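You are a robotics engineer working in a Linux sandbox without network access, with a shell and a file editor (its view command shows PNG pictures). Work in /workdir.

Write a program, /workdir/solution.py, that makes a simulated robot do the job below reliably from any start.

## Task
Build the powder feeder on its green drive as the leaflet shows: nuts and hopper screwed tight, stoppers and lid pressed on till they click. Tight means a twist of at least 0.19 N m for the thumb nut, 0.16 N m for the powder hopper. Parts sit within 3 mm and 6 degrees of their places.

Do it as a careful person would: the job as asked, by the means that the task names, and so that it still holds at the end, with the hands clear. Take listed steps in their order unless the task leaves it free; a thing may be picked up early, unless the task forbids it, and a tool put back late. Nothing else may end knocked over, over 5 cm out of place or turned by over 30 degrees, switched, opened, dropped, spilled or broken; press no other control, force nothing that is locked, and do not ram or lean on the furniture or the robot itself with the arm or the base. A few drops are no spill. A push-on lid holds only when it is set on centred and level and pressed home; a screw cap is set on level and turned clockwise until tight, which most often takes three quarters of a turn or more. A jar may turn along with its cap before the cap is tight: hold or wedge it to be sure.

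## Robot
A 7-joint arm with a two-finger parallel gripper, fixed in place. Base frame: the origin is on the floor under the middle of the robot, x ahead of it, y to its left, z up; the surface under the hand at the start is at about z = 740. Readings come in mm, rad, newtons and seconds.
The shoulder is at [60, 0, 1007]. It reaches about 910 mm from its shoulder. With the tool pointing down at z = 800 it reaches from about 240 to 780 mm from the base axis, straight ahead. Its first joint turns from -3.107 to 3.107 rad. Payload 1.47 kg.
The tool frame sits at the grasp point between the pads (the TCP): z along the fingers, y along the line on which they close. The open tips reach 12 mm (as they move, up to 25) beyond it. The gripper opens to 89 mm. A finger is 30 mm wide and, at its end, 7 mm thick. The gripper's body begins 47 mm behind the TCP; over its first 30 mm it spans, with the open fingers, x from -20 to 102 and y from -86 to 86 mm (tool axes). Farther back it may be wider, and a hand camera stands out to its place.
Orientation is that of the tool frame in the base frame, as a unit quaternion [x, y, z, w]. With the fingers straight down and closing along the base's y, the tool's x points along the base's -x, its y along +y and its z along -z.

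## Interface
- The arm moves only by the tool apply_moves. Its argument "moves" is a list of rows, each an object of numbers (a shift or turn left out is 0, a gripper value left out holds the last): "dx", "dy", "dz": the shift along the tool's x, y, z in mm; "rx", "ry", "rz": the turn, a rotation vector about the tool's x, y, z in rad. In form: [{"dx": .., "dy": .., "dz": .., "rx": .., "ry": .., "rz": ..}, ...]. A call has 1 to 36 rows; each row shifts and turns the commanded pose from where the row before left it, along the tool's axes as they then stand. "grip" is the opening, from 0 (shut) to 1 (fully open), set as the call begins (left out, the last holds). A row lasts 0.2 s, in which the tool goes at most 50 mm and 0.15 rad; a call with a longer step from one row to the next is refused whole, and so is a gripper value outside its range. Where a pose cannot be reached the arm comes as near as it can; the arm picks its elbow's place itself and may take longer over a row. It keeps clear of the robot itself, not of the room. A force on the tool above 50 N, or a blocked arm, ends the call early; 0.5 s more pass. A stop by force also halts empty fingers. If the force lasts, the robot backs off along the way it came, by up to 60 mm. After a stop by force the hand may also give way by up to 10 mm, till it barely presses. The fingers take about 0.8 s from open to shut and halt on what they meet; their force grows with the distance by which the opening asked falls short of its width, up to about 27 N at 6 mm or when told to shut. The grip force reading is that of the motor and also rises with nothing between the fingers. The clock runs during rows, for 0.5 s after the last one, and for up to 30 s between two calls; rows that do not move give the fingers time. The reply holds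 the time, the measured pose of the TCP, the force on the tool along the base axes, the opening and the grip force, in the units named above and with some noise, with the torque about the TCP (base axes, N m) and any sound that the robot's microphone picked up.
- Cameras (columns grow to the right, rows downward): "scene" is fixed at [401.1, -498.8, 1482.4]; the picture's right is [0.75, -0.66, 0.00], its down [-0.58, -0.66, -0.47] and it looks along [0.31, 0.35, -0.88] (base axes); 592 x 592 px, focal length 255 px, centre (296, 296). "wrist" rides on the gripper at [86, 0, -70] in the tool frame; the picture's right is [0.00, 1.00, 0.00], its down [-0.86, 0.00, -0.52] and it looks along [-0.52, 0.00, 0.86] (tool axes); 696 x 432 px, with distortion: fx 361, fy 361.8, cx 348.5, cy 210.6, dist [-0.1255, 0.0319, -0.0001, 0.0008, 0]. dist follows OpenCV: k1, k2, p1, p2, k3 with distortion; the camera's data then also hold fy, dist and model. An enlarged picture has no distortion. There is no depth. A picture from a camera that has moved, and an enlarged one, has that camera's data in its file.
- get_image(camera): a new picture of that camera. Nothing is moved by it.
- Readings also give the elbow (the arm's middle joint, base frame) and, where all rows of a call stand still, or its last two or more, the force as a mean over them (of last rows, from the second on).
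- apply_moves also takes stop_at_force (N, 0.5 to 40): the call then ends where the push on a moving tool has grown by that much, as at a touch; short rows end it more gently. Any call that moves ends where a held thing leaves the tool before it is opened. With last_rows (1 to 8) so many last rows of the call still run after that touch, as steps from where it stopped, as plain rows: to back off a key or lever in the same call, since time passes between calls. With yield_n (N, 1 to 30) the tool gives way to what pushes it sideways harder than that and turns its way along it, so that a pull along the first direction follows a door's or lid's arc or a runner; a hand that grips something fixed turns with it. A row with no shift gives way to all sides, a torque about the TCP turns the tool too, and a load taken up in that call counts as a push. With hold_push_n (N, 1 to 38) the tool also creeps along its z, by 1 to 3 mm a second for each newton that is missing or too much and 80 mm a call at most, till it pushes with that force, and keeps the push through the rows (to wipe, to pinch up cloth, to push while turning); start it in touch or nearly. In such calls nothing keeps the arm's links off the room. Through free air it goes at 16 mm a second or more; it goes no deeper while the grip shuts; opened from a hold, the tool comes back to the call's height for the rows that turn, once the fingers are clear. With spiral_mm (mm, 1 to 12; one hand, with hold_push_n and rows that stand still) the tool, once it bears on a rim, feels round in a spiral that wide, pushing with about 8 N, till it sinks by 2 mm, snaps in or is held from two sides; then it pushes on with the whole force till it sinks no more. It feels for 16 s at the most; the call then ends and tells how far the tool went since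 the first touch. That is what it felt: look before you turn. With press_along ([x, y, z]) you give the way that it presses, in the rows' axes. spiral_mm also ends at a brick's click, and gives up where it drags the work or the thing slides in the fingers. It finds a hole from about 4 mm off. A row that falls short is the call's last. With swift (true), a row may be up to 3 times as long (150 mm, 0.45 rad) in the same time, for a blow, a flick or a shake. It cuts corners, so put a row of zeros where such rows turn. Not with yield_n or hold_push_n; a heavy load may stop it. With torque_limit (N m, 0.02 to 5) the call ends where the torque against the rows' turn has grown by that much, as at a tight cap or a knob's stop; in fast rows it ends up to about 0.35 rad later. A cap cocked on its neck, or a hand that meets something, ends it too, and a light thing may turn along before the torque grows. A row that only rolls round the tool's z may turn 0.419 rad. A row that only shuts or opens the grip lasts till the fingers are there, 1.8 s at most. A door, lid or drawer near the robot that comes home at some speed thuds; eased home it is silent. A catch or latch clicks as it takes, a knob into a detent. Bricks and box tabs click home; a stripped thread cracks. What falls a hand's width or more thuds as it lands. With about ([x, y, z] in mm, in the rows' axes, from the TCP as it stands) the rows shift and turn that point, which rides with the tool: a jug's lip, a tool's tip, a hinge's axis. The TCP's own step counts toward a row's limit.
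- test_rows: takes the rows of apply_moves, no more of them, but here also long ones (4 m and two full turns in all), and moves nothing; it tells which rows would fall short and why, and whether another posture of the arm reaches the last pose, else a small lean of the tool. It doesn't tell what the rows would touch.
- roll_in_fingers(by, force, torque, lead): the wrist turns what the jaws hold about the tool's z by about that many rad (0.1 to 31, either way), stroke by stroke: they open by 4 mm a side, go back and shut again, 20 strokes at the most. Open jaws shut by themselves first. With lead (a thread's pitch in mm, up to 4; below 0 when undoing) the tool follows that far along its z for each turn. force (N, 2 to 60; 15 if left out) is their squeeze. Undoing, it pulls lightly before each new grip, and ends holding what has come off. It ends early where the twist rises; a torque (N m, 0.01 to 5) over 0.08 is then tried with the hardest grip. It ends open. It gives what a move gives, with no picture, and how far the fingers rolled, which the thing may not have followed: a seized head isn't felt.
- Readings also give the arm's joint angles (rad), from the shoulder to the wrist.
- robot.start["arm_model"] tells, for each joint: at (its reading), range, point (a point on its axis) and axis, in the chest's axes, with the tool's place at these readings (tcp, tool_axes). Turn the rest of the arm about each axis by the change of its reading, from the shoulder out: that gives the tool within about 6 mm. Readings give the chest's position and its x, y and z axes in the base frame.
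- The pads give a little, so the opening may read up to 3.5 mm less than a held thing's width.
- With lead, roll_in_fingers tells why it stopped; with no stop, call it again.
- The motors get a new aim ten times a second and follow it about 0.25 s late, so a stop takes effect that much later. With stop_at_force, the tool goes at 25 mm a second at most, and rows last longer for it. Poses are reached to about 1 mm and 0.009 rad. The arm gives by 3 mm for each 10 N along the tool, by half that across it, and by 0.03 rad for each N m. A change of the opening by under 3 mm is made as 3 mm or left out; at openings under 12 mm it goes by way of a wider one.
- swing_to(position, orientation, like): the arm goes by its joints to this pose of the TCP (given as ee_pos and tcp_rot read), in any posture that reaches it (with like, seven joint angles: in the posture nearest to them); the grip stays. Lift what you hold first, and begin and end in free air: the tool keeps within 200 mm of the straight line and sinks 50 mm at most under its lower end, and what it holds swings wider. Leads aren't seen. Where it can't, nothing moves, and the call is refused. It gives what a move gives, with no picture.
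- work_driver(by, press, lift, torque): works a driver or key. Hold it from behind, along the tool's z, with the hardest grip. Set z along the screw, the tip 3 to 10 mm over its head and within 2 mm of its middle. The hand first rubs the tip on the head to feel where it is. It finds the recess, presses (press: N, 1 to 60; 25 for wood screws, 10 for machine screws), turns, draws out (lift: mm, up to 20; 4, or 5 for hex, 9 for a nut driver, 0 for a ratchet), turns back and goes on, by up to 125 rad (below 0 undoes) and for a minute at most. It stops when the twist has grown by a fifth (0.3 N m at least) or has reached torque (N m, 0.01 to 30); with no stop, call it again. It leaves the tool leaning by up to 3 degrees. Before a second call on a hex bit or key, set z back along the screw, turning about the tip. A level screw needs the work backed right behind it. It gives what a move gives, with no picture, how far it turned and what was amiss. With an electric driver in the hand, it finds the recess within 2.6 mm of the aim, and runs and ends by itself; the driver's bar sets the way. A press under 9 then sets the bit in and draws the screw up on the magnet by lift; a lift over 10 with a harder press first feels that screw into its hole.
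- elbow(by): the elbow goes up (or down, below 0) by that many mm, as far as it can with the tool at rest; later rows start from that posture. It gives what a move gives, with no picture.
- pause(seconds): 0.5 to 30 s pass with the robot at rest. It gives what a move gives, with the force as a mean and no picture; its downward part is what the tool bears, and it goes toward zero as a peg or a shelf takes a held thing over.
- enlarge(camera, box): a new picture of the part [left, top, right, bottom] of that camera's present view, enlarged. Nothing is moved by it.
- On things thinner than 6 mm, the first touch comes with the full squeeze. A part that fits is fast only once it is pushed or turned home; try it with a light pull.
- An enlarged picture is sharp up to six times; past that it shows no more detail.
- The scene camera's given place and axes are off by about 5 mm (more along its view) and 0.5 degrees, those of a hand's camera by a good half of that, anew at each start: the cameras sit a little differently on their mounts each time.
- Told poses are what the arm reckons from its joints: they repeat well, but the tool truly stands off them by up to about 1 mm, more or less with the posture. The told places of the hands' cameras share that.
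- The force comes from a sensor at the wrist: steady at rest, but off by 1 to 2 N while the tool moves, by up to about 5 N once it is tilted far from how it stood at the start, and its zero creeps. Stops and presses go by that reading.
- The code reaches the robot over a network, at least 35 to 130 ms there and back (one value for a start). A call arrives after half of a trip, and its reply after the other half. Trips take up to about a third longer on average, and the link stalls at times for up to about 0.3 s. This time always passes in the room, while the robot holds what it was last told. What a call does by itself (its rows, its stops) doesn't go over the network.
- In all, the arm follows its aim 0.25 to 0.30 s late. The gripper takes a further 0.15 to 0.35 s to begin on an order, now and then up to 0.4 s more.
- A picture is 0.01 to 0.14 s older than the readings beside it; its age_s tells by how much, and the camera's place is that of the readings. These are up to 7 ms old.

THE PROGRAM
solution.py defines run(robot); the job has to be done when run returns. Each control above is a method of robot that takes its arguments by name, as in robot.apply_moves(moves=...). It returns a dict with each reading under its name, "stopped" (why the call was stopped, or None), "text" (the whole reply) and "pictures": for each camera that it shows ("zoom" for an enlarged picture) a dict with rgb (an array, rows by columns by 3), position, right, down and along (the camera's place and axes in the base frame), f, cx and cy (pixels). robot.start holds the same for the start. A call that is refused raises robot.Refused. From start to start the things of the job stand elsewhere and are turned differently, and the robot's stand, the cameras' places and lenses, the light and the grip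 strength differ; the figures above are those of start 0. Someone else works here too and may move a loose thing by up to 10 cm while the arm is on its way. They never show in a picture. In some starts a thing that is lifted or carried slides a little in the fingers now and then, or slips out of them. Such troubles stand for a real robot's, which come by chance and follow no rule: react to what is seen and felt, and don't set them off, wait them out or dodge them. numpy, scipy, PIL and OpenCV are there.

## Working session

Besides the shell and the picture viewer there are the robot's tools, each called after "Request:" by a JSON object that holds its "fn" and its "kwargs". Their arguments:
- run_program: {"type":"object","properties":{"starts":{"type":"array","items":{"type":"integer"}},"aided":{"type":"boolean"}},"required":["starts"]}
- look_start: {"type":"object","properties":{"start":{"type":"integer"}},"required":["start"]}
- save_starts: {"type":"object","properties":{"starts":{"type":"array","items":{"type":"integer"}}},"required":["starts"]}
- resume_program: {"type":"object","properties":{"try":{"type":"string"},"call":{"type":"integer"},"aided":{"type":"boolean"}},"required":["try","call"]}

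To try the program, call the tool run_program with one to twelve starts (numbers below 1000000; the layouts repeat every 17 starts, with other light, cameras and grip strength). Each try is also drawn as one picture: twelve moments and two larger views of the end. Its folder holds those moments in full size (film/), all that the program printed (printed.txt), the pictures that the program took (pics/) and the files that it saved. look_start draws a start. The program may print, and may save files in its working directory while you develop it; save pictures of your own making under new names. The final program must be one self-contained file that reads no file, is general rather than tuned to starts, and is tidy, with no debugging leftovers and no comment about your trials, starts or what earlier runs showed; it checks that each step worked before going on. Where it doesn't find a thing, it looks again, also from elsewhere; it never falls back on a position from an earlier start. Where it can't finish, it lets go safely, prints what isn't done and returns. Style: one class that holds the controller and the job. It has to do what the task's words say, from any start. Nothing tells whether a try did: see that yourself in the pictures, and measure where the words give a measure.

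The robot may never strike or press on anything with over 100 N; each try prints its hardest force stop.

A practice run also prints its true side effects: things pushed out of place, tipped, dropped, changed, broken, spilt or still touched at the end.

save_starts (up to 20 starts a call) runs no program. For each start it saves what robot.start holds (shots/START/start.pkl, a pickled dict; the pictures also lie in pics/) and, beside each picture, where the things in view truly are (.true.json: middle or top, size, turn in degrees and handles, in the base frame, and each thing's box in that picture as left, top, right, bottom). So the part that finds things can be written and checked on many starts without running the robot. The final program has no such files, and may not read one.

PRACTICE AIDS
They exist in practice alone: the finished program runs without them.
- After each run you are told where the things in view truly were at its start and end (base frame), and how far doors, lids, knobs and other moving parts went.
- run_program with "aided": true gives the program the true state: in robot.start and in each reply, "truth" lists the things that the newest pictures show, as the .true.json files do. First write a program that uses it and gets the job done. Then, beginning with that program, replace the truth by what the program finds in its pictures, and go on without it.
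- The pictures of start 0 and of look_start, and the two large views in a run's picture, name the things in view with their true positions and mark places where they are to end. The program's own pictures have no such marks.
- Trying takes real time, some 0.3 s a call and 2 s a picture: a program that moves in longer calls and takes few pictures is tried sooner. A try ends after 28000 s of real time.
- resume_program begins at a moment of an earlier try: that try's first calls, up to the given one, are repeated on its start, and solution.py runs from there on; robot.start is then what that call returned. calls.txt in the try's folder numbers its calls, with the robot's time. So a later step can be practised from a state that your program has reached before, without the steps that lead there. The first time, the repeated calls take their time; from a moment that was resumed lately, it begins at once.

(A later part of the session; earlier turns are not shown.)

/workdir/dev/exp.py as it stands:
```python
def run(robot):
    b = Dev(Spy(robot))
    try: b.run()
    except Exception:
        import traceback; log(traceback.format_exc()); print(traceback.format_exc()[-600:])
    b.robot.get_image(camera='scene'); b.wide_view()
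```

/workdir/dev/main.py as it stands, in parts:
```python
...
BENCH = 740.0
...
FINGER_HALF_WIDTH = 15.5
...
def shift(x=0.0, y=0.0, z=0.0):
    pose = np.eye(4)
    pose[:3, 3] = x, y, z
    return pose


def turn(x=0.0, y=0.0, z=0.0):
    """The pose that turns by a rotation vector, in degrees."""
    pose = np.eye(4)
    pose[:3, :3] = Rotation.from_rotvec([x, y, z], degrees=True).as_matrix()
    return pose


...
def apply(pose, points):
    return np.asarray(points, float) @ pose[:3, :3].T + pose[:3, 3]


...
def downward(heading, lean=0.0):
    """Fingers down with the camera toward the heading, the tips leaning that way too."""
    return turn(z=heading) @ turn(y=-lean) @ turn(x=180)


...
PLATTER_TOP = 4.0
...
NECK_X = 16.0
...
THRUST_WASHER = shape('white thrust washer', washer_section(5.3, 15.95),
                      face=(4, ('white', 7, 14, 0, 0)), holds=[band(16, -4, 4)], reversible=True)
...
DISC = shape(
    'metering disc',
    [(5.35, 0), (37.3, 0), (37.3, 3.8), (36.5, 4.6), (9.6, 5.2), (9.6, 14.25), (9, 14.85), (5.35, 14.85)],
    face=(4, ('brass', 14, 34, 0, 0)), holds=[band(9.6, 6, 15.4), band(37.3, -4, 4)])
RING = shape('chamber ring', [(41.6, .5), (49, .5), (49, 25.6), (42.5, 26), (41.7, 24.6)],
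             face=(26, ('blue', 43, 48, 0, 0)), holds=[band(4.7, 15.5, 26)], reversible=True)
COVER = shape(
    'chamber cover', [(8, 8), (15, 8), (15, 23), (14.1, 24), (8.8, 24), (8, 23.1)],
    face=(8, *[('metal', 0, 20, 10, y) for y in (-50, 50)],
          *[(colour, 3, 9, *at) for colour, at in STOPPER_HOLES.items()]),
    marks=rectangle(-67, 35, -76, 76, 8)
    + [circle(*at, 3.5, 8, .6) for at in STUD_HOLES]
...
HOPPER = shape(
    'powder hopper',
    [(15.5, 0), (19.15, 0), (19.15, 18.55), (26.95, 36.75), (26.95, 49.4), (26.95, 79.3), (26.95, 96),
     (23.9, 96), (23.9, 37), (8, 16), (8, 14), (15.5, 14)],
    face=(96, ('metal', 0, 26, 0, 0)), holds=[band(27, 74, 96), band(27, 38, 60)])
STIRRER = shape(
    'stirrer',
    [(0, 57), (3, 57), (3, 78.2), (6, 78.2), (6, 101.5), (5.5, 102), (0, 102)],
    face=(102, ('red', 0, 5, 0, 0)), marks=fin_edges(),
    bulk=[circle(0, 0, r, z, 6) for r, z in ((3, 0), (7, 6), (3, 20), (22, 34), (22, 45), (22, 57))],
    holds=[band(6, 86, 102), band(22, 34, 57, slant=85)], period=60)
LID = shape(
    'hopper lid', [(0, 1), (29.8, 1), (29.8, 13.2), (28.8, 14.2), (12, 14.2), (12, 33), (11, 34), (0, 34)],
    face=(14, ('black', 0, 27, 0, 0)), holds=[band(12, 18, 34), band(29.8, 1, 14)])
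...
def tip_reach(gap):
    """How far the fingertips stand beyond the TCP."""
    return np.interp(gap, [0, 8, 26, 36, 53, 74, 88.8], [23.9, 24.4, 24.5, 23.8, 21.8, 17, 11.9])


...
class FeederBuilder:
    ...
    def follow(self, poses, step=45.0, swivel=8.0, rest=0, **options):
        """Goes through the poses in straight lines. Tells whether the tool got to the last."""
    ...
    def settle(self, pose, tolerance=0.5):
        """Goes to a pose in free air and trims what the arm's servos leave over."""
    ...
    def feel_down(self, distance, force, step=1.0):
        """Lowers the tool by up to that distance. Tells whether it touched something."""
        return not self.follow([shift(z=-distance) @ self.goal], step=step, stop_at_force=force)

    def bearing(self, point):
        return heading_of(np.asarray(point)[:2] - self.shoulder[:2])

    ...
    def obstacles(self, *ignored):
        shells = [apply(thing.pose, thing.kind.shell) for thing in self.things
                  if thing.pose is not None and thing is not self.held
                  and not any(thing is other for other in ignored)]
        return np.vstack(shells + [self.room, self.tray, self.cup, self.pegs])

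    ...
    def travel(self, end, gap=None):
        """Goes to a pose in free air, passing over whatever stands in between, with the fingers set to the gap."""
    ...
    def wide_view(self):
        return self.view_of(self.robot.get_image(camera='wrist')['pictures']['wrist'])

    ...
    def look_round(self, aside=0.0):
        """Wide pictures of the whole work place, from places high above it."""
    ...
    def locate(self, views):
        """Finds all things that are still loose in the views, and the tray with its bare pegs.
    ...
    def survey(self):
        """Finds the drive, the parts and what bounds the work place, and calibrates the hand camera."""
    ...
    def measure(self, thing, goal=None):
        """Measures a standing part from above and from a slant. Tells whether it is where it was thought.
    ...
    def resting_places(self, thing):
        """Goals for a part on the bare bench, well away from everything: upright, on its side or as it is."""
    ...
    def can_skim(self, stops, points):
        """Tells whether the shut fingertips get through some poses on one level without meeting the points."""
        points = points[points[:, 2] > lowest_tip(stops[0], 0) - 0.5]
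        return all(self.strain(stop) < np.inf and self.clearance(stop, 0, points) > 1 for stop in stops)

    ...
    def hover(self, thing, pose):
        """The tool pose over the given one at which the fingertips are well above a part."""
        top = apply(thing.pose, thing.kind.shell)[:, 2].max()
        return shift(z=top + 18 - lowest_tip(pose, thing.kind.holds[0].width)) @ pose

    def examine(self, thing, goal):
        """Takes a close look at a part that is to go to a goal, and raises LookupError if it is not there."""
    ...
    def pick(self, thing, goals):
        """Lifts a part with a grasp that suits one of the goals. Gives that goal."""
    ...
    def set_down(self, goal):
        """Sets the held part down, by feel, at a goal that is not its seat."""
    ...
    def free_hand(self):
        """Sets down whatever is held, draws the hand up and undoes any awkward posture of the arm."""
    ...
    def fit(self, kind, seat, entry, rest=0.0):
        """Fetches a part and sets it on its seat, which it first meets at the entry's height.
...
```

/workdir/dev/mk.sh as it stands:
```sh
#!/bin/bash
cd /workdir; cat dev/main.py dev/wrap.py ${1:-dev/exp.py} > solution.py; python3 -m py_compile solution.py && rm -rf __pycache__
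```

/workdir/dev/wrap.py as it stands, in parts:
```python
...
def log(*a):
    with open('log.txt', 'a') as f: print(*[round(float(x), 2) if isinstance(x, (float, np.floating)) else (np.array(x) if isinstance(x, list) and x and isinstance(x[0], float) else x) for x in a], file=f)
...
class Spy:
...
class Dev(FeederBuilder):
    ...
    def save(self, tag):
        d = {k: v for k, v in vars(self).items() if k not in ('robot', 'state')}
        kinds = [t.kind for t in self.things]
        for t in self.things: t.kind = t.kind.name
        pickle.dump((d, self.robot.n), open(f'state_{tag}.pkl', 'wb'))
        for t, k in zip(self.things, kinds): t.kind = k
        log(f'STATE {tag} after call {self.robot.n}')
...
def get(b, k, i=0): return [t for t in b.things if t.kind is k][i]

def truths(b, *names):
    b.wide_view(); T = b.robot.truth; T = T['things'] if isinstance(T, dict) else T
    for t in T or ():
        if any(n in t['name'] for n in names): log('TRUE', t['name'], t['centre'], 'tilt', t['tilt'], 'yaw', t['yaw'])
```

```bash
cd /workdir; for s in 402 409 410; do echo == $s; grep -E -A6 "^pull|NO PULL" runs/047_start$s/log.txt | cut -c1-210 | grep -v "pic v"; grep TRUE runs/047_start$s/log.txt; done; grep -E "^(found|inspect|grasp|MISHAP|pull)|true" runs/047_start405/log.txt | grep -i -A2 "disc" | cut -c1-200 | head -40
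```

```text
== 402
pull [ 809.33 -368.17  776.6 ] -26.18 [34. 31. 30. 30. 30. 30.]
  #39  {'moves': 4, 'grip': 0.0} t 113.3 [ 816.  -370.3  814.5] F [ 0.1  0.3 -0.6] Mz -0.03 gap 0.0 q3/7 -0.18 -0.17 mean force: [0.15, 0.3, -0.61]
  #40  {'moves': 4} t 114.7 [ 809.5 -368.4  803.6] F [ 0.2 -0.4 -0.2] Mz 0.02 gap 0.0 q3/7 -0.2 -0.13 mean force: [0.13, -0.13, -0.44]
  #41  {'moves': 4} t 116.2 [ 809.1 -367.9  780.3] F [ 0.3 -0.2 -0.7] Mz 0.0 gap 0.0 q3/7 -0.2 -0.13 mean force: [0.42, -0.11, -0.55]
  #42  {'moves': 10, 'stop_at_force': 3} t 118.3 [ 809.6 -367.9  774.9] F [ 0.2 -0.4  0.3] Mz 0.02 gap 0.0 q3/7 -0.19 -0.13 stopped in row 8: TOUCH
  #43  {'moves': 15, 'hold_push_n': 5, 'press_along': [-0.56, 0.0, 0.83]} t 122.0 [ 767.2 -349.1  774.9] F [ 1.7 -1.2  3.9] Mz 0.01 gap 0.0 q3/7 -0.18 -0.18 
  #44  {'moves': 4, 'grip': 0.09} t 124.2 [ 767.  -349.3  775.6] F [-0.1 -1.1  1.2] Mz 0.01 gap 7.6 q3/7 -0.18 -0.18 mean force: [0.08, -0.82, 0.88]
--
NO PULL metering disc
  #70  {'moves': 4, 'grip': 1.0} t 182.7 [ 785.7 -356.9  817. ] F [ 0.   0.  -0.5] Mz 0.01 gap 88.8 q3/7 -0.25 -0.14 mean force: [0.03, -0.02, -0.5]
  #71  {'moves': 4} t 184.1 [ 785.3 -356.2  867.6] F [ 0.2 -0.2 -0.5] Mz 0.01 gap 88.8 q3/7 -0.26 -0.13 
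  #72  {'moves': 4} t 185.6 [ 778.2 -353.2  890.7] F [ 0.2 -0.2 -0.5] Mz 0.01 gap 88.8 q3/7 -0.27 -0.1 mean force: [-0.12, -0.05, -0.49]
TRUE metering disc [ 795. -362.  748.] tilt 0 yaw 74.0
  #74  {'moves': 17} t 189.8 [ 679.3  155.2 1070. ] F [ 0.1  0.1 -0.1] Mz -0.02 gap 88.8 q3/7 -0.11 -0.02 mean force: [-0.06, 0.37, -0.22]
--
NO PULL hopper lid
  #95  {'moves': 4, 'grip': 1.0} t 238.6 [777.6 222.2 829.9] F [-0.1  0.  -0.2] Mz 0.0 gap 88.8 q3/7 -0.04 -0.01 mean force: [-0.19, 0.0, -0.21]
  #96  {'moves': 4} t 240.0 [777.2 222.2 880.3] F [-0.2 -0.1 -0.6] Mz 0.01 gap 88.8 q3/7 -0.04 -0.01 
  #97  {'moves': 4} t 241.7 [775.8 222.4 890.4] F [ 0.  -0.1 -0.2] Mz 0.01 gap 88.8 q3/7 -0.04 -0.01 mean force: [0.11, -0.26, -0.16]
TRUE hopper lid [774. 221. 757.] tilt 0 yaw 112.0
  #99  {'moves': 9} t 244.3 [ 681.9  155.3 1069.7] F [ 0.  -0.2 -0.4] Mz 0.02 gap 88.8 q3/7 -0.06 -0.02 mean force: [-0.27, -0.28, -0.06]
TRUE metering disc [ 836. -381.  748.] tilt 0 yaw 75.0
TRUE metering disc [ 795. -362.  748.] tilt 0 yaw 74.0
TRUE metering disc [ 795. -362.  748.] tilt 0 yaw 74.0
TRUE metering disc [ 795. -362.  748.] tilt 0 yaw 74.0
TRUE hopper lid [774. 221. 757.] tilt 0 yaw 112.0
TRUE hopper lid [774. 221. 757.] tilt 0 yaw 112.0
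== 409
pull [ 768.13 -348.6   776.58] -26.21 [30. 30. 30. 30. 30. 30.]
  #39  {'moves': 4, 'grip': 0.0} t 114.2 [ 782.6 -357.   817. ] F [-0.1 -0.4  0.7] Mz 0.02 gap 0.0 q3/7 -0.21 -0.12 mean force: [-0.09, -0.35, 0.59]
  #40  {'moves': 4} t 115.6 [ 768.2 -348.3  802.5] F [ 0.3 -0.2  0.4] Mz 0.0 gap 0.0 q3/7 -0.19 -0.16 mean force: [0.09, -0.24, 0.52]
  #41  {'moves': 4} t 117.0 [ 768.4 -348.2  779.1] F [ 0.4 -0.1  0.6] Mz -0.01 gap 0.0 q3/7 -0.18 -0.16 mean force: [0.31, -0.16, 0.54]
  #42  {'moves': 10, 'stop_at_force': 3} t 119.2 [ 768.3 -348.2  774.6] F [ 0.1 -0.4  1.1] Mz 0.02 gap 0.0 q3/7 -0.18 -0.16 stopped in row 8: TOUCH
  #43  {'moves': 15, 'hold_push_n': 5, 'press_along': [-0.5, -0.0, 0.87]} t 122.9 [ 724.9 -327.2  774.4] F [ 2.1 -1.9  4. ] Mz 0.02 gap 0.0 q3/7 -0.13 -0.23 
  #44  {'moves': 4, 'grip': 0.09} t 125.2 [ 724.3 -326.8  775.2] F [0.9 0.5 2.1] Mz 0.0 gap 7.7 q3/7 -0.13 -0.23 mean force: [0.83, -0.02, 1.69]
--
NO PULL metering disc
  #70  {'moves': 4, 'grip': 1.0} t 183.0 [ 753.8 -344.9  818.6] F [ 0.  -0.2  0.2] Mz 0.0 gap 89.0 q3/7 -0.26 -0.1 mean force: [-0.02, -0.29, 0.18]
  #71  {'moves': 4} t 184.4 [ 753.9 -344.6  868.2] F [ 0.4  0.  -0.1] Mz -0.02 gap 89.0 q3/7 -0.26 -0.09 
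  #72  {'moves': 4} t 185.9 [ 744.1 -340.1  890.8] F [ 0.2 -0.1  0.2] Mz -0.01 gap 89.0 q3/7 -0.27 -0.13 mean force: [0.12, -0.11, 0.5]
TRUE metering disc [ 753. -341.  748.] tilt 0 yaw 88.0
  #74  {'moves': 17} t 190.0 [ 679.5  154.8 1070.6] F [ 0.5 -0.1  0.9] Mz -0.01 gap 89.0 q3/7 -0.04 -0.01 mean force: [0.45, 0.33, 1.02]
--
NO PULL hopper lid
  #95  {'moves': 4, 'grip': 1.0} t 238.9 [874.1 177.1 826.3] F [0.5 0.2 0.8] Mz -0.01 gap 89.0 q3/7 0.0 0.0 mean force: [0.54, 0.14, 0.82]
  #96  {'moves': 4} t 240.3 [874.1 177.  876.1] F [0.2 0.2 0.7] Mz -0.03 gap 89.0 q3/7 0.0 0.0 
  #97  {'moves': 4} t 241.8 [851.3 171.9 884.4] F [ 0.4 -0.2  1. ] Mz 0.01 gap 89.0 q3/7 0.0 -0.01 mean force: [0.03, -0.07, 1.04]
TRUE hopper lid [890. 183. 757.] tilt 0 yaw 60.0
  #99  {'moves': 10} t 244.5 [ 681.5  155.6 1070.7] F [0.3 0.1 0.9] Mz -0.01 gap 89.0 q3/7 0.02 0.02 mean force: [-0.08, -0.16, 1.06]
TRUE metering disc [ 794. -360.  748.] tilt 0 yaw 89.0
TRUE metering disc [ 753. -341.  748.] tilt 0 yaw 88.0
TRUE metering disc [ 753. -341.  748.] tilt 0 yaw 88.0
TRUE metering disc [ 753. -341.  748.] tilt 0 yaw 88.0
TRUE hopper lid [890. 183. 757.] tilt 0 yaw 60.0
TRUE hopper lid [890. 183. 757.] tilt 0 yaw 60.0
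== 410
pull [ 776.5  -381.33  775.82] -28.02 [30. 30. 30. 30. 30. 30.]
  #39  {'moves': 4, 'grip': 0.0} t 115.0 [ 788.3 -386.7  815.6] F [ 0.3  0.3 -0.2] Mz -0.03 gap 0.0 q3/7 -0.21 -0.14 mean force: [0.38, 0.36, -0.02]
  #40  {'moves': 4} t 116.4 [ 776.5 -381.2  802.1] F [0.4 0.1 0.1] Mz -0.02 gap 0.0 q3/7 -0.21 -0.15 mean force: [0.24, 0.23, -0.19]
  #41  {'moves': 4} t 117.9 [ 776.1 -381.   778.7] F [ 0.3  0.2 -0.1] Mz -0.02 gap 0.0 q3/7 -0.2 -0.15 mean force: [0.44, 0.18, -0.07]
  #42  {'moves': 2} t 119.0 [ 776.1 -381.   778.9] F [ 0.4  0.1 -0.1] Mz -0.02 gap 0.0 q3/7 -0.2 -0.15 mean force: [0.4, 0.29, -0.07]
  #43  {'moves': 2} t 120.1 [ 776.1 -381.   778.8] F [ 0.3  0.3 -0.1] Mz -0.03 gap 0.0 q3/7 -0.2 -0.15 mean force: [0.37, 0.28, -0.08]
  #44  {'moves': 2} t 121.2 [ 776.1 -381.   778.8] F [ 0.3  0.2 -0.1] Mz -0.02 gap 0.0 q3/7 -0.2 -0.15 mean force: [0.34, 0.3, -0.07]
--
pull [ 725.76 -354.5   769.66] 61.97 [44. 42. 40. 37. 36. 35.]
  #73  {'moves': 4, 'grip': 0.0} t 189.8 [ 760.7 -371.9  818.6] F [ 0.   0.  -0.2] Mz -0.01 gap 0.0 q3/7 -0.27 -0.1 mean force: [0.07, 0.11, -0.13]
  #74  {'moves': 18} t 194.1 [ 725.9 -354.5  803.1] F [ 0.2  0.2 -0.2] Mz -0.03 gap 0.0 q3/7 0.01 -1.45 mean force: [0.2, 0.48, -0.01]
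  #75  {'moves': 4} t 195.6 [ 725.6 -354.5  773. ] F [ 0.   0.4 -0.3] Mz -0.04 gap 0.0 q3/7 -0.01 -1.44 mean force: [0.29, 0.24, -0.3]
  #76  {'moves': 10, 'stop_at_force': 3} t 198.1 [ 725.9 -354.6  766.8] F [0.2 0.5 0.4] Mz -0.05 gap 0.0 q3/7 -0.01 -1.44 stopped in row 9: TOUCH
  (real s 8.9 )
  #77  {'moves': 15, 'hold_push_n': 5, 'press_along': [-0.01, -0.7, 0.72]} t 201.8 [ 686.4 -334.2  768.5] F [ 1.5 -0.8  4.2] Mz -0.04 gap 0.0 q3/7 0.0 -1.44 
--
NO PULL hopper lid
  #104  {'moves': 4, 'grip': 1.0} t 264.6 [767.  247.4 828.6] F [ 0.2  0.  -0.2] Mz -0.01 gap 88.7 q3/7 0.12 0.05 mean force: [0.11, -0.01, -0.21]
  #105  {'moves': 4} t 266.2 [766.9 247.2 878.5] F [ 0.   0.1 -0.4] Mz -0.01 gap 88.7 q3/7 0.13 0.05 
  #106  {'moves': 4} t 267.7 [766.1 246.5 890.3] F [ 0.2  0.2 -0.2] Mz -0.02 gap 88.7 q3/7 0.14 0.05 mean force: [0.4, 0.23, -0.15]
TRUE hopper lid [765. 245. 757.] tilt 0 yaw 96.0
  #108  {'moves': 9} t 270.4 [ 680.4  154.5 1069.7] F [ 0.4  0.2 -0.5] Mz -0.02 gap 88.7 q3/7 0.15 0.02 mean force: [0.28, 0.08, -0.2]
TRUE metering disc [ 801. -395.  748.] tilt 0 yaw 75.0
TRUE metering disc [ 762. -374.  748.] tilt 0 yaw 75.0
TRUE metering disc [ 762. -374.  748.] tilt 0 yaw 75.0
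TRUE metering disc [ 722. -354.  748.] tilt 0 yaw 75.0
TRUE hopper lid [765. 245. 757.] tilt 0 yaw 96.0
TRUE hopper lid [765. 245. 757.] tilt 0 yaw 96.0
found metering disc [ 828. -376.  740.] 0.0 0.0 0.64
found powder hopper [ 644. -324.  740.] 0.0 0.0 0.72
found hopper lid [850. 216. 740.] 0.0 0.0 0.55
--
found metering disc [ 830. -376.  740.] 0.0 0.0 0.64
found powder hopper [ 644. -326.  740.] 0.0 0.0 0.7
found hopper lid [852. 216. 740.] 0.0 0.0 0.57
--
MISHAP the metering disc is not where it was seen
found chamber cover [ 510. -258.  740.] 40.0 0.0 0.9
found chamber ring [ 748. -202.  740.] 0.0 0.0 1.6
found metering disc [ 780. -346.  744.] 0.0 0.0 0.68
found powder hopper [ 644. -326.  740.] 0.0 0.0 1.39
found hopper lid [854. 214. 740.] 0.0 0.0 0.98
--
inspect metering disc [ 779.73 -347.4   749.53] 0.4 152.17 0.64
     true [ 780. -346.  748.] [740. 756.] tilt 0 yaw 123.0
     true [ 780. -346.  748.] [740. 756.] tilt 0 yaw 123.0
```

```bash
cd /workdir/dev; cat > exp_pull.py <<'E'
def shove(b, thing, R):
    kind = thing.kind
    for _ in range(3):
        if not b.measure(thing): b.locate(b.look_round()); continue
        face = apply(thing.pose, (0, 0, kind.face[0] + 3)); frame = shift(*face) @ turn(z=b.bearing(face))
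        d = R - np.hypot(*(face - b.shoulder)[:2])
        if d < 3: return
        roll = 90 * (kind is LID)
        def touching(x):
            corner = shift(7 if roll else FINGER_HALF_WIDTH, 0, -tip_reach(0)) @ turn(z=roll)
            return min((frame @ shift(x) @ downward(0, lean) @ corner for lean in range(30, 54)), key=b.strain)
        way = [touching(5 - kind.radius + far) for far in np.linspace(0, d, 6)]
        if not b.can_skim(way, b.obstacles(thing)):
            log('CANNOT SHOVE'); h = get(b, HOPPER)
            if kind is LID: return
            goals = b.resting_places(h); b.examine(h, goals[0]); b.set_down(b.pick(h, goals)); continue
        b.travel(b.hover(thing, way[0]), 0); b.settle(shift(z=3) @ way[0]); b.feel_down(10, 3)
        sunk = shift(z=(b.goal - way[0])[2, 3])
        b.follow([sunk @ p for p in way[1:]], step=4, swivel=1.5, hold_push_n=5, press_along=(-b.goal[2, :3]).tolist())
        b.free_hand(); truths(b, kind.name.split()[-1]); b.locate(b.look_round()); return
def run(robot):
    b = Dev(Spy(robot))
    try:
        b.survey(); b.save('finding')
        disc, lid = get(b, DISC), get(b, LID); D = b.drive.pose
        b.fit(THRUST_WASHER, D @ shift(z=PLATTER_TOP), entry=20)
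        if lid.pose[0, 3] > 880:
            b.fit(DISC, D @ shift(z=PLATTER_TOP + THRUST_WASHER.height), entry=16)
            s = get(b, STIRRER); goals = b.resting_places(s); b.examine(s, goals[0]); b.set_down(b.pick(s, goals)); s.upset = False; s.fitted = True
            shove(b, lid, 890)
            b.fit(LID, shift(500, 100, BENCH), entry=10)
        else:
            shove(b, disc, {836: 912, 828: 905}.get(min((836, 828, 814), key=lambda x: abs(x - disc.pose[0, 3])), 890))
            b.fit(DISC, D @ shift(z=PLATTER_TOP + THRUST_WASHER.height), entry=16)
            b.fit(RING, D, entry=14)
            b.fit(COVER, D @ shift(NECK_X, 0, RING.height), entry=28)
    except Exception:
        import traceback; log(traceback.format_exc()); print(traceback.format_exc()[-600:])
    b.robot.get_image(camera='scene'); b.wide_view()
E
./mk.sh dev/exp_pull.py
```

```text
(no output)
```

Request:
{"fn": "run_program", "kwargs": {"starts": [402,14,6,1], "aided": true}}

```text
start 402: the program ran to its end; ended at 518 s after 255 calls; force stops 0; side effects: none; picture: runs/048_start402/film.png
truly, at the start (base frame, mm): white thrust washer middle [712.0, 85.0, 771.0], turned 90.0 degrees; metering disc middle [836.0, -381.0, 748.0], turned 75.0 degrees; chamber ring middle [700.0, -270.0, 753.0], turned 65.0 degrees; chamber cover middle [515.0, -224.0, 752.0], turned -95.0 degrees; brass washer middle [660.0, 80.0, 771.0], turned 90.0 degrees; brass washer middle [660.0, 130.0, 771.0], turned 90.0 degrees; spreader shoe middle [608.0, 80.0, 760.0], turned 90.0 degrees; suction shoe middle [608.0, 130.0, 760.0], turned 90.0 degrees; stirrer middle [785.0, 120.0, 795.0], turned 90.0 degrees; thumb nut middle [691.0, 183.0, 770.0], turned 66.0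 degrees; thumb nut middle [675.0, 232.0, 770.0], turned 89.0 degrees; gas stopper middle [608.0, 180.0, 768.0], turned 90.0 degrees; outlet stopper middle [608.0, 230.0, 768.0], turned 90.0 degrees; powder hopper middle [636.0, -399.0, 788.0], turned -69.0 degrees; hopper lid middle [774.0, 221.0, 757.0], turned 112.0 degrees
truly, at the end (base frame, mm): metering disc middle [650.0, -80.0, 796.0], turned 65.0 degrees; chamber ring middle [650.0, -80.0, 793.0], turned 55.0 degrees; chamber cover middle [651.0, -80.0, 818.0], turned -90.0 degrees; brass washer middle [660.0, 80.0, 771.0], turned 90.0 degrees; brass washer middle [660.0, 130.0, 771.0], turned 90.0 degrees; spreader shoe middle [608.0, 80.0, 760.0], turned 90.0 degrees; suction shoe middle [608.0, 130.0, 760.0], turned 90.0 degrees; stirrer middle [785.0, 120.0, 795.0], turned 90.0 degrees; thumb nut middle [691.0, 183.0, 770.0], turned 66.0 degrees; thumb nut middle [675.0, 232.0, 770.0], turned 89.0 degrees; gas stopper middle [608.0, 180.0, 768.0], turned 90.0 degrees; outlet stopper middle [608.0, 230.0, 768.0], turned 90.0 degrees; powder hopper middle [360.0, -360.0, 788.0], turned -79.0 degrees; hopper lid middle [774.0, 221.0, 757.0], turned 112.0 degrees; feeder leaflet middle [962.0, 17.0, 873.0], turned -87.0 degrees; knurled nut middle [664.0, -511.0, 766.0], turned 90.0 degrees
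Looking again: the fingers could not get round the metering disc.
Looking again: the fingers could not get round the metering disc.

start 14: the program ran to its end; ended at 503 s after 243 calls; force stops 0; side effects: none; picture: runs/048_start14/film.png
truly, at the start (base frame, mm): white thrust washer middle [712.0, 85.0, 771.0], turned 90.0 degrees; metering disc middle [828.0, -374.0, 748.0], turned 126.0 degrees; chamber ring middle [748.0, -200.0, 753.0], turned 86.0 degrees; chamber cover middle [498.0, -268.0, 752.0], turned -51.0 degrees; brass washer middle [660.0, 130.0, 771.0], turned 90.0 degrees; spreader shoe middle [608.0, 80.0, 760.0], turned 90.0 degrees; suction shoe middle [608.0, 130.0, 760.0], turned 90.0 degrees; stirrer middle [785.0, 120.0, 795.0], turned 90.0 degrees; thumb nut middle [697.0, 166.0, 770.0], turned 93.0 degrees; thumb nut middle [646.0, 174.0, 770.0], turned 72.0 degrees; gas stopper middle [608.0, 180.0, 768.0], turned 90.0 degrees; outlet stopper middle [608.0, 230.0, 768.0], turned 90.0 degrees; powder hopper middle [645.0, -324.0, 788.0], turned -67.0 degrees; hopper lid middle [853.0, 217.0, 757.0], turned 78.0 degrees
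truly, at the end (base frame, mm): metering disc middle [650.0, -80.0, 796.0], turned 105.0 degrees; chamber ring middle [651.0, -80.0, 793.0], turned 67.0 degrees; chamber cover middle [650.0, -80.0, 818.0], turned -90.0 degrees; brass washer middle [660.0, 80.0, 771.0], turned 90.0 degrees; brass washer middle [660.0, 130.0, 771.0], turned 90.0 degrees; spreader shoe middle [608.0, 80.0, 760.0], turned 90.0 degrees; suction shoe middle [608.0, 130.0, 760.0], turned 90.0 degrees; thumb nut middle [697.0, 166.0, 770.0], turned 93.0 degrees; thumb nut middle [646.0, 174.0, 770.0], turned 72.0 degrees; gas stopper middle [608.0, 180.0, 768.0], turned 90.0 degrees; outlet stopper middle [608.0, 230.0, 768.0], turned 90.0 degrees; powder hopper middle [430.0, 241.0, 788.0], turned -7.0 degrees; hopper lid middle [853.0, 217.0, 757.0], turned 78.0 degrees; feeder leaflet middle [955.0, -49.0, 873.0], turned -89.0 degrees; knurled nut middle [664.0, -511.0, 766.0], turned 90.0 degrees; brass bush middle [616.0, -511.0, 764.0], turned 90.0 degrees
Looking again: the fingers could not get round the metering disc.
Looking again: the fingers could not get round the metering disc.

start 6: the program ran to its end; ended at 467 s after 216 calls; force stops 0; side effects: none; picture: runs/048_start6/film.png
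truly, at the start (base frame, mm): white thrust washer middle [712.0, 85.0, 771.0], turned 90.0 degrees; metering disc middle [814.0, -388.0, 748.0], turned 126.0 degrees; chamber ring middle [753.0, -201.0, 753.0], turned 90.0 degrees; chamber cover middle [629.0, -287.0, 752.0], turned -94.0 degrees; brass washer middle [660.0, 80.0, 771.0], turned 90.0 degrees; brass washer middle [660.0, 130.0, 771.0], turned 90.0 degrees; spreader shoe middle [608.0, 80.0, 760.0], turned 90.0 degrees; suction shoe middle [608.0, 130.0, 760.0], turned 90.0 degrees; stirrer middle [785.0, 120.0, 795.0], turned 90.0 degrees; thumb nut middle [674.0, 175.0, 770.0], turned 81.0 degrees; thumb nut middle [696.0, 226.0, 770.0], turned 103.0 degrees; gas stopper middle [608.0, 180.0, 768.0], turned 90.0 degrees; outlet stopper middle [608.0, 230.0, 768.0], turned 90.0 degrees; powder hopper middle [664.0, -437.0, 788.0], turned -119.0 degrees; hopper lid middle [792.0, 220.0, 757.0], turned 95.0 degrees; locating pin middle [570.0, -511.0, 763.0], turned 90.0 degrees
truly, at the end (base frame, mm): metering disc middle [650.0, -80.0, 796.0], turned 118.0 degrees; chamber ring middle [650.0, -79.0, 793.0], turned 101.0 degrees; chamber cover middle [650.0, -80.0, 818.0], turned -90.0 degrees; brass washer middle [660.0, 80.0, 771.0], turned 90.0 degrees; brass washer middle [660.0, 130.0, 771.0], turned 90.0 degrees; suction shoe middle [608.0, 130.0, 760.0], turned 90.0 degrees; thumb nut middle [674.0, 175.0, 770.0], turned 81.0 degrees; thumb nut middle [696.0, 226.0, 770.0], turned 103.0 degrees; gas stopper middle [608.0, 180.0, 768.0], turned 90.0 degrees; outlet stopper middle [608.0, 230.0, 768.0], turned 90.0 degrees; powder hopper middle [664.0, -437.0, 788.0], turned -119.0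 degrees; feeder leaflet middle [957.0, -16.0, 873.0], turned -92.0 degrees; knurled nut middle [664.0, -511.0, 766.0], turned 90.0 degrees
Looking again: the fingers could not get round the metering disc.
Looking again: the fingers could not get round the metering disc.

start 1: the program ran to its end; ended at 1531 s after 594 calls; force stops 0; side effects: none; picture: runs/048_start1/film.png
truly, at the start (base frame, mm): white thrust washer middle [712.0, 85.0, 771.0], turned 90.0 degrees; metering disc middle [794.0, -360.0, 748.0], turned 89.0 degrees; chamber ring middle [770.0, -255.0, 753.0], turned 90.0 degrees; chamber cover middle [642.0, -271.0, 752.0], turned -83.0 degrees; brass washer middle [660.0, 80.0, 771.0], turned 90.0 degrees; brass washer middle [660.0, 130.0, 771.0], turned 90.0 degrees; spreader shoe middle [608.0, 80.0, 760.0], turned 90.0 degrees; suction shoe middle [608.0, 130.0, 760.0], turned 90.0 degrees; stirrer middle [785.0, 120.0, 795.0], turned 90.0 degrees; thumb nut middle [680.0, 181.0, 770.0], turned 91.0 degrees; thumb nut middle [660.0, 230.0, 770.0], turned 90.0 degrees; gas stopper middle [608.0, 180.0, 768.0], turned 90.0 degrees; outlet stopper middle [608.0, 230.0, 768.0], turned 90.0 degrees; powder hopper middle [525.0, -309.0, 788.0], turned -65.0 degrees; hopper lid middle [890.0, 183.0, 757.0], turned 60.0 degrees
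truly, at the end (base frame, mm): metering disc middle [650.0, -80.0, 796.0], turned 69.0 degrees; chamber ring middle [770.0, -255.0, 753.0], turned 90.0 degrees; chamber cover middle [642.0, -271.0, 752.0], turned -83.0 degrees; spreader shoe middle [608.0, 80.0, 760.0], turned 90.0 degrees; thumb nut middle [680.0, 181.0, 770.0], turned 91.0 degrees; powder hopper middle [525.0, -309.0, 788.0], turned -65.0 degrees; hopper lid middle [395.0, -320.0, 757.0], turned -125.0 degrees; feeder leaflet middle [961.0, -193.0, 873.0], turned -85.0 degrees
Looking again: the fingers could not get round the hopper lid.
Looking again: the fingers could not get round the hopper lid.
Looking again: the hopper lid is not where it was seen.
Looking again: the hopper lid is not where it was seen.
Looking again: the hopper lid is not where it was seen.
Looking again: the hopper lid is not where it was seen.
Looking again: the hopper lid is not where it was seen.
Looking again: there is no room to look from.
Looking again: there is no room to look from.
Looking again: there is no room to look from.
Looking again: there is no room to look from.
Looking again: there is no room to look from.
Looking again: the hopper lid is not where it was seen.
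Looking again: there is no room to look from.
Looking again: there is no room to look from.
Looking again: there is no room to look from.
Looking again: there is no room to look from.
Traceback (most recent call last):
  File "solution.py", line 1976, in run
    b.fit(LID, shift(500, 100, BENCH), entry=10)
    ~~~~~^^^^^^^^^^^^^^^^^^^^^^^^^^^^^^^^^^^^^^^
  File "solution.py", line 1674, in fit
    raise RuntimeError(f'the {kind.name} could not be fitted')
RuntimeError: the hopper lid could not be fitted
```

```bash
cd /workdir; for s in 402 14 6; do echo == $s; grep -E "^(pull|MISHAP|TRUE|CANNOT|grasp)|inspect met" runs/048_start$s/log.txt | cut -c1-170; grep -E "hold_push_n': 5" runs/048_start$s/log.txt | cut -c1-230; done; echo; grep -E "^(pull|MISHAP|TRUE|CANNOT|grasp|place|short|height|first|second|LOCATE)|inspect|found hopper lid" runs/048_start1/log.txt | cut -c1-170 | sed -n '12,90p'
```

```text
== 402
grasp [712.28  84.99 789.35] 7.42 0.0 0.0 32.0 11.74 0.0 False
CANNOT SHOVE
grasp [ 636.35 -399.51  835.95] -34.74 0.0 0.0 54.0 5.77 0.0 True
CANNOT SHOVE
grasp [ 360.63 -360.24  835.86] -50.18 0.0 0.0 54.0 5.51 0.0 True
MISHAP the fingers could not get round the metering disc
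inspect metering disc [ 819.22 -455.09  748.87] 0.38 122.64 0.73
pull [ 790.56 -437.97  776.1 ] -30.96 [41. 37. 34. 31. 30. 30.]
MISHAP the fingers could not get round the metering disc
inspect metering disc [ 778.09 -433.83  748.86] 0.27 -139.2 0.75
grasp [ 773.87 -431.31  776.05] -31.15 36.0 0.0 19.2 52.47 0.0 False
grasp [ 717.41 -229.36  780.08] -22.87 0.0 0.0 9.4 14.13 0.0 False
grasp [ 531.11 -225.84  774.46] -95.63 0.0 0.0 30.0 16.23 0.0 False
  #162  {'moves': 15, 'hold_push_n': 5, 'press_along': [-0.66, 0.0, 0.75]} t 339.6 [ 752.7 -417.1  774.8] F [ 1.4 -0.9  4.3] Mz 0.02 gap 0.0 q3/7 -0.34 -0.26 
== 14
grasp [712.72  85.41 790.41] 7.46 0.0 0.0 32.0 11.75 0.0 False
CANNOT SHOVE
grasp [ 645.66 -324.35  836.54] -28.97 0.0 0.0 54.0 5.73 0.0 True
TRUE metering disc [ 867. -394.  748.] tilt 0 yaw 125.0
MISHAP the fingers could not get round the metering disc
inspect metering disc [ 867.77 -394.25  750.28] 0.29 124.77 0.64
pull [ 834.86 -378.23  776.61] -26.01 [48. 43. 39. 35. 32. 30.]
MISHAP the fingers could not get round the metering disc
inspect metering disc [ 825.26 -374.04  750.02] 0.29 82.56 0.65
grasp [ 820.31 -371.56  777.47] -26.04 39.0 0.0 19.2 55.24 0.0 False
grasp [ 752.91 -156.29  780.18] -6.2 0.0 0.0 9.4 14.72 0.0 False
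grasp [ 511.05 -258.67  774.91] -49.82 0.0 0.0 30.0 13.31 0.0 False
  #92  {'moves': 16, 'hold_push_n': 5, 'press_along': [-0.5, 0.0, 0.87]} t 199.2 [ 838.5 -379.2  775.2] F [-1.5  1.5  4. ] Mz 0.03 gap 0.0 q3/7 -0.1 -0.1 
  #149  {'moves': 16, 'hold_push_n': 5, 'press_along': [-0.74, -0.0, 0.67]} t 323.6 [ 798.4 -361.5  776.3] F [ 2.1 -1.   4.3] Mz -0.03 gap 0.0 q3/7 -0.21 -0.13 
== 6
grasp [712.18  84.95 789.3 ] 7.43 0.0 0.0 32.0 11.74 0.0 False
TRUE metering disc [ 848. -409.  748.] tilt 0 yaw 129.0
MISHAP the fingers could not get round the metering disc
inspect metering disc [ 848.03 -409.38  748.58] 0.38 79.86 0.66
pull [ 817.66 -393.44  775.31] -27.44 [43. 38. 35. 32. 30. 30.]
MISHAP the fingers could not get round the metering disc
inspect metering disc [ 807.87 -388.57  748.3 ] 0.17 6.22 0.65
grasp [ 803.49 -386.2   775.88] -27.45 36.0 0.0 19.2 52.33 0.0 False
grasp [ 726.79 -237.16  780.09] -36.22 0.0 0.0 9.4 15.89 0.0 False
grasp [ 644.7  -288.29  774.16] -96.24 0.0 0.0 30.0 17.03 0.0 False
  #65  {'moves': 11, 'hold_push_n': 5, 'press_along': [-0.5, -0.0, 0.87]} t 155.6 [ 819.2 -391.1  774.1] F [-0.8  0.2  3.4] Mz 0.07 gap 0.0 q3/7 -0.08 -0.09 
  #122  {'moves': 16, 'hold_push_n': 5, 'press_along': [-0.68, 0.0, 0.73]} t 284.8 [ 780.3 -375.1  774.7] F [ 1.4 -1.7  4.8] Mz 0.05 gap 0.0 q3/7 -0.19 -0.14 

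second metering disc [ 793.62 -358.95  740.18] [ 793.68 -359.    740.28] 0.0 0.71 0.1
grasp [ 790.38 -357.39  775.21] -26.08 30.0 0.0 19.2 41.74 0.0 False
place [647.42 -76.67 822.21] -46.12 30.03 0.0
short by 1.39 [-0.11 -0.23  1.38]
height metering disc [ 0.1  -0.14  0.28] [ 0.04 -0.08 -0.06] 0.75
first stirrer [784.45 120.62 741.47] 0.89
second stirrer [783.82 120.41 742.59] [784.41 120.56 743.36] 29.87 0.71 0.32
grasp [783.46 118.02 857.98] -110.56 24.0 0.0 12.0 48.91 90.0 True
first hopper lid [888.97 183.42 738.62] 0.87
second hopper lid [888.81 183.48 738.8 ] [888.89 183.45 738.94] 0.0 0.82 0.11
TRUE hopper lid [928. 192. 757.] tilt 0 yaw 64.0
LOCATE v0127 upset []
found hopper lid [928. 192. 740.] 0.0 0.0 1.09
first hopper lid [927.82 192.27 738.76] 0.77
second hopper lid [927.65 192.43 738.67] [927.72 192.34 738.85] 0.0 0.78 0.17
MISHAP the fingers could not get round the hopper lid
LOCATE v0149 upset ['hopper lid']
found hopper lid [928. 192. 740.] 0.0 0.0 1.1
inspect hopper lid [927.91 192.53 756.21] 0.17 -50.25 0.69
first hopper lid [927.66 192.56 738.75] 0.75
second hopper lid [927.78 192.45 738.5 ] [927.74 192.51 738.55] 0.0 0.74 0.1
pull [895.16 185.29 777.6 ] 102.5 [44. 39. 35. 32. 30. 30.]
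MISHAP the fingers could not get round the hopper lid
LOCATE v0183 upset ['hopper lid']
found hopper lid [890. 188. 740.] 0.0 0.0 1.09
inspect hopper lid [887.64 187.35 735.66] 178.62 171.33 0.77
grasp [881.65 188.1  766.42] -7.3 48.0 3.0 59.6 131.87 90.0 True
inspect hopper lid [ 426.51 -172.03  776.23] 165.85 67.85 0.09
MISHAP the hopper lid is not where it was seen
LOCATE v0231 upset ['hopper lid']
found hopper lid [ 422. -226.  744.] 0.0 0.0 0.39
inspect hopper lid [ 422.56 -222.09  760.38] 132.16 89.37 0.7
grasp [ 421.55 -226.42  777.52] -90.19 39.02 0.0 59.6 100.34 90.0 True
inspect hopper lid [ 385.21 -322.21  758.03] 165.88 -101.18 0.33
MISHAP the hopper lid is not where it was seen
LOCATE v0276 upset ['hopper lid']
found hopper lid [ 386. -316.  756.] 0.0 0.0 0.61
inspect hopper lid [ 387.08 -316.15  756.89] 177.27 4.01 0.71
grasp [ 387.98 -307.58  783.67] -107.67 54.04 0.0 59.6 110.88 90.0 True
inspect hopper lid [ 385.64 -326.79  762.14] 91.76 -140.22 0.17
MISHAP the hopper lid is not where it was seen
LOCATE v0324 upset ['hopper lid']
found hopper lid [ 394. -320.  756.] 0.0 0.0 0.62
inspect hopper lid [ 394.69 -319.37  776.84] 2.64 -163.79 0.4
first hopper lid [ 393.81 -318.29  750.69] 0.32
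MISHAP the hopper lid is not where it was seen
LOCATE v0350 upset ['hopper lid']
found hopper lid [981.74  58.51 861.  ] 0.0 0.0 0.22
inspect hopper lid [973.99  39.41 866.05] 102.12 -63.84 0.19
first hopper lid [981.8  63.7 855.9] 0.0
MISHAP the hopper lid is not where it was seen
LOCATE v0376 upset ['hopper lid']
found hopper lid [1089.74  170.51  733.  ] 0.0 0.0 0.23
MISHAP there is no room to look from
LOCATE v0399 upset ['hopper lid']
found hopper lid [1065.74  376.51  757.  ] 0.0 0.0 0.21
MISHAP there is no room to look from
LOCATE v0422 upset ['hopper lid']
found hopper lid [1087.74  134.51  733.  ] 0.0 0.0 0.2
MISHAP there is no room to look from
LOCATE v0447 upset ['hopper lid']
found hopper lid [1089.74  178.51  733.  ] 0.0 0.0 0.23
MISHAP there is no room to look from
LOCATE v0470 upset ['hopper lid']
found hopper lid [1065.74  376.51  757.  ] 0.0 0.0 0.19
MISHAP there is no room to look from
LOCATE v0493 upset ['hopper lid']
found hopper lid [955.74  56.51 893.  ] 0.0 0.0 0.23
inspect hopper lid [946.06  30.72 901.45] 84.72 -87.3 0.12
first hopper lid [953.36  48.2  894.36] 0.03
MISHAP the hopper lid is not where it was seen
LOCATE v0521 upset ['hopper lid']
found hopper lid [1089.74  176.51  733.  ] 0.0 0.0 0.23
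MISHAP there is no room to look from
LOCATE v0544 upset ['hopper lid']
found hopper lid [1069.74  384.51  749.  ] 0.0 0.0 0.2
MISHAP there is no room to look from
LOCATE v0564 upset ['hopper lid']
found hopper lid [1087.74  146.51  733.  ] 0.0 0.0 0.19
```

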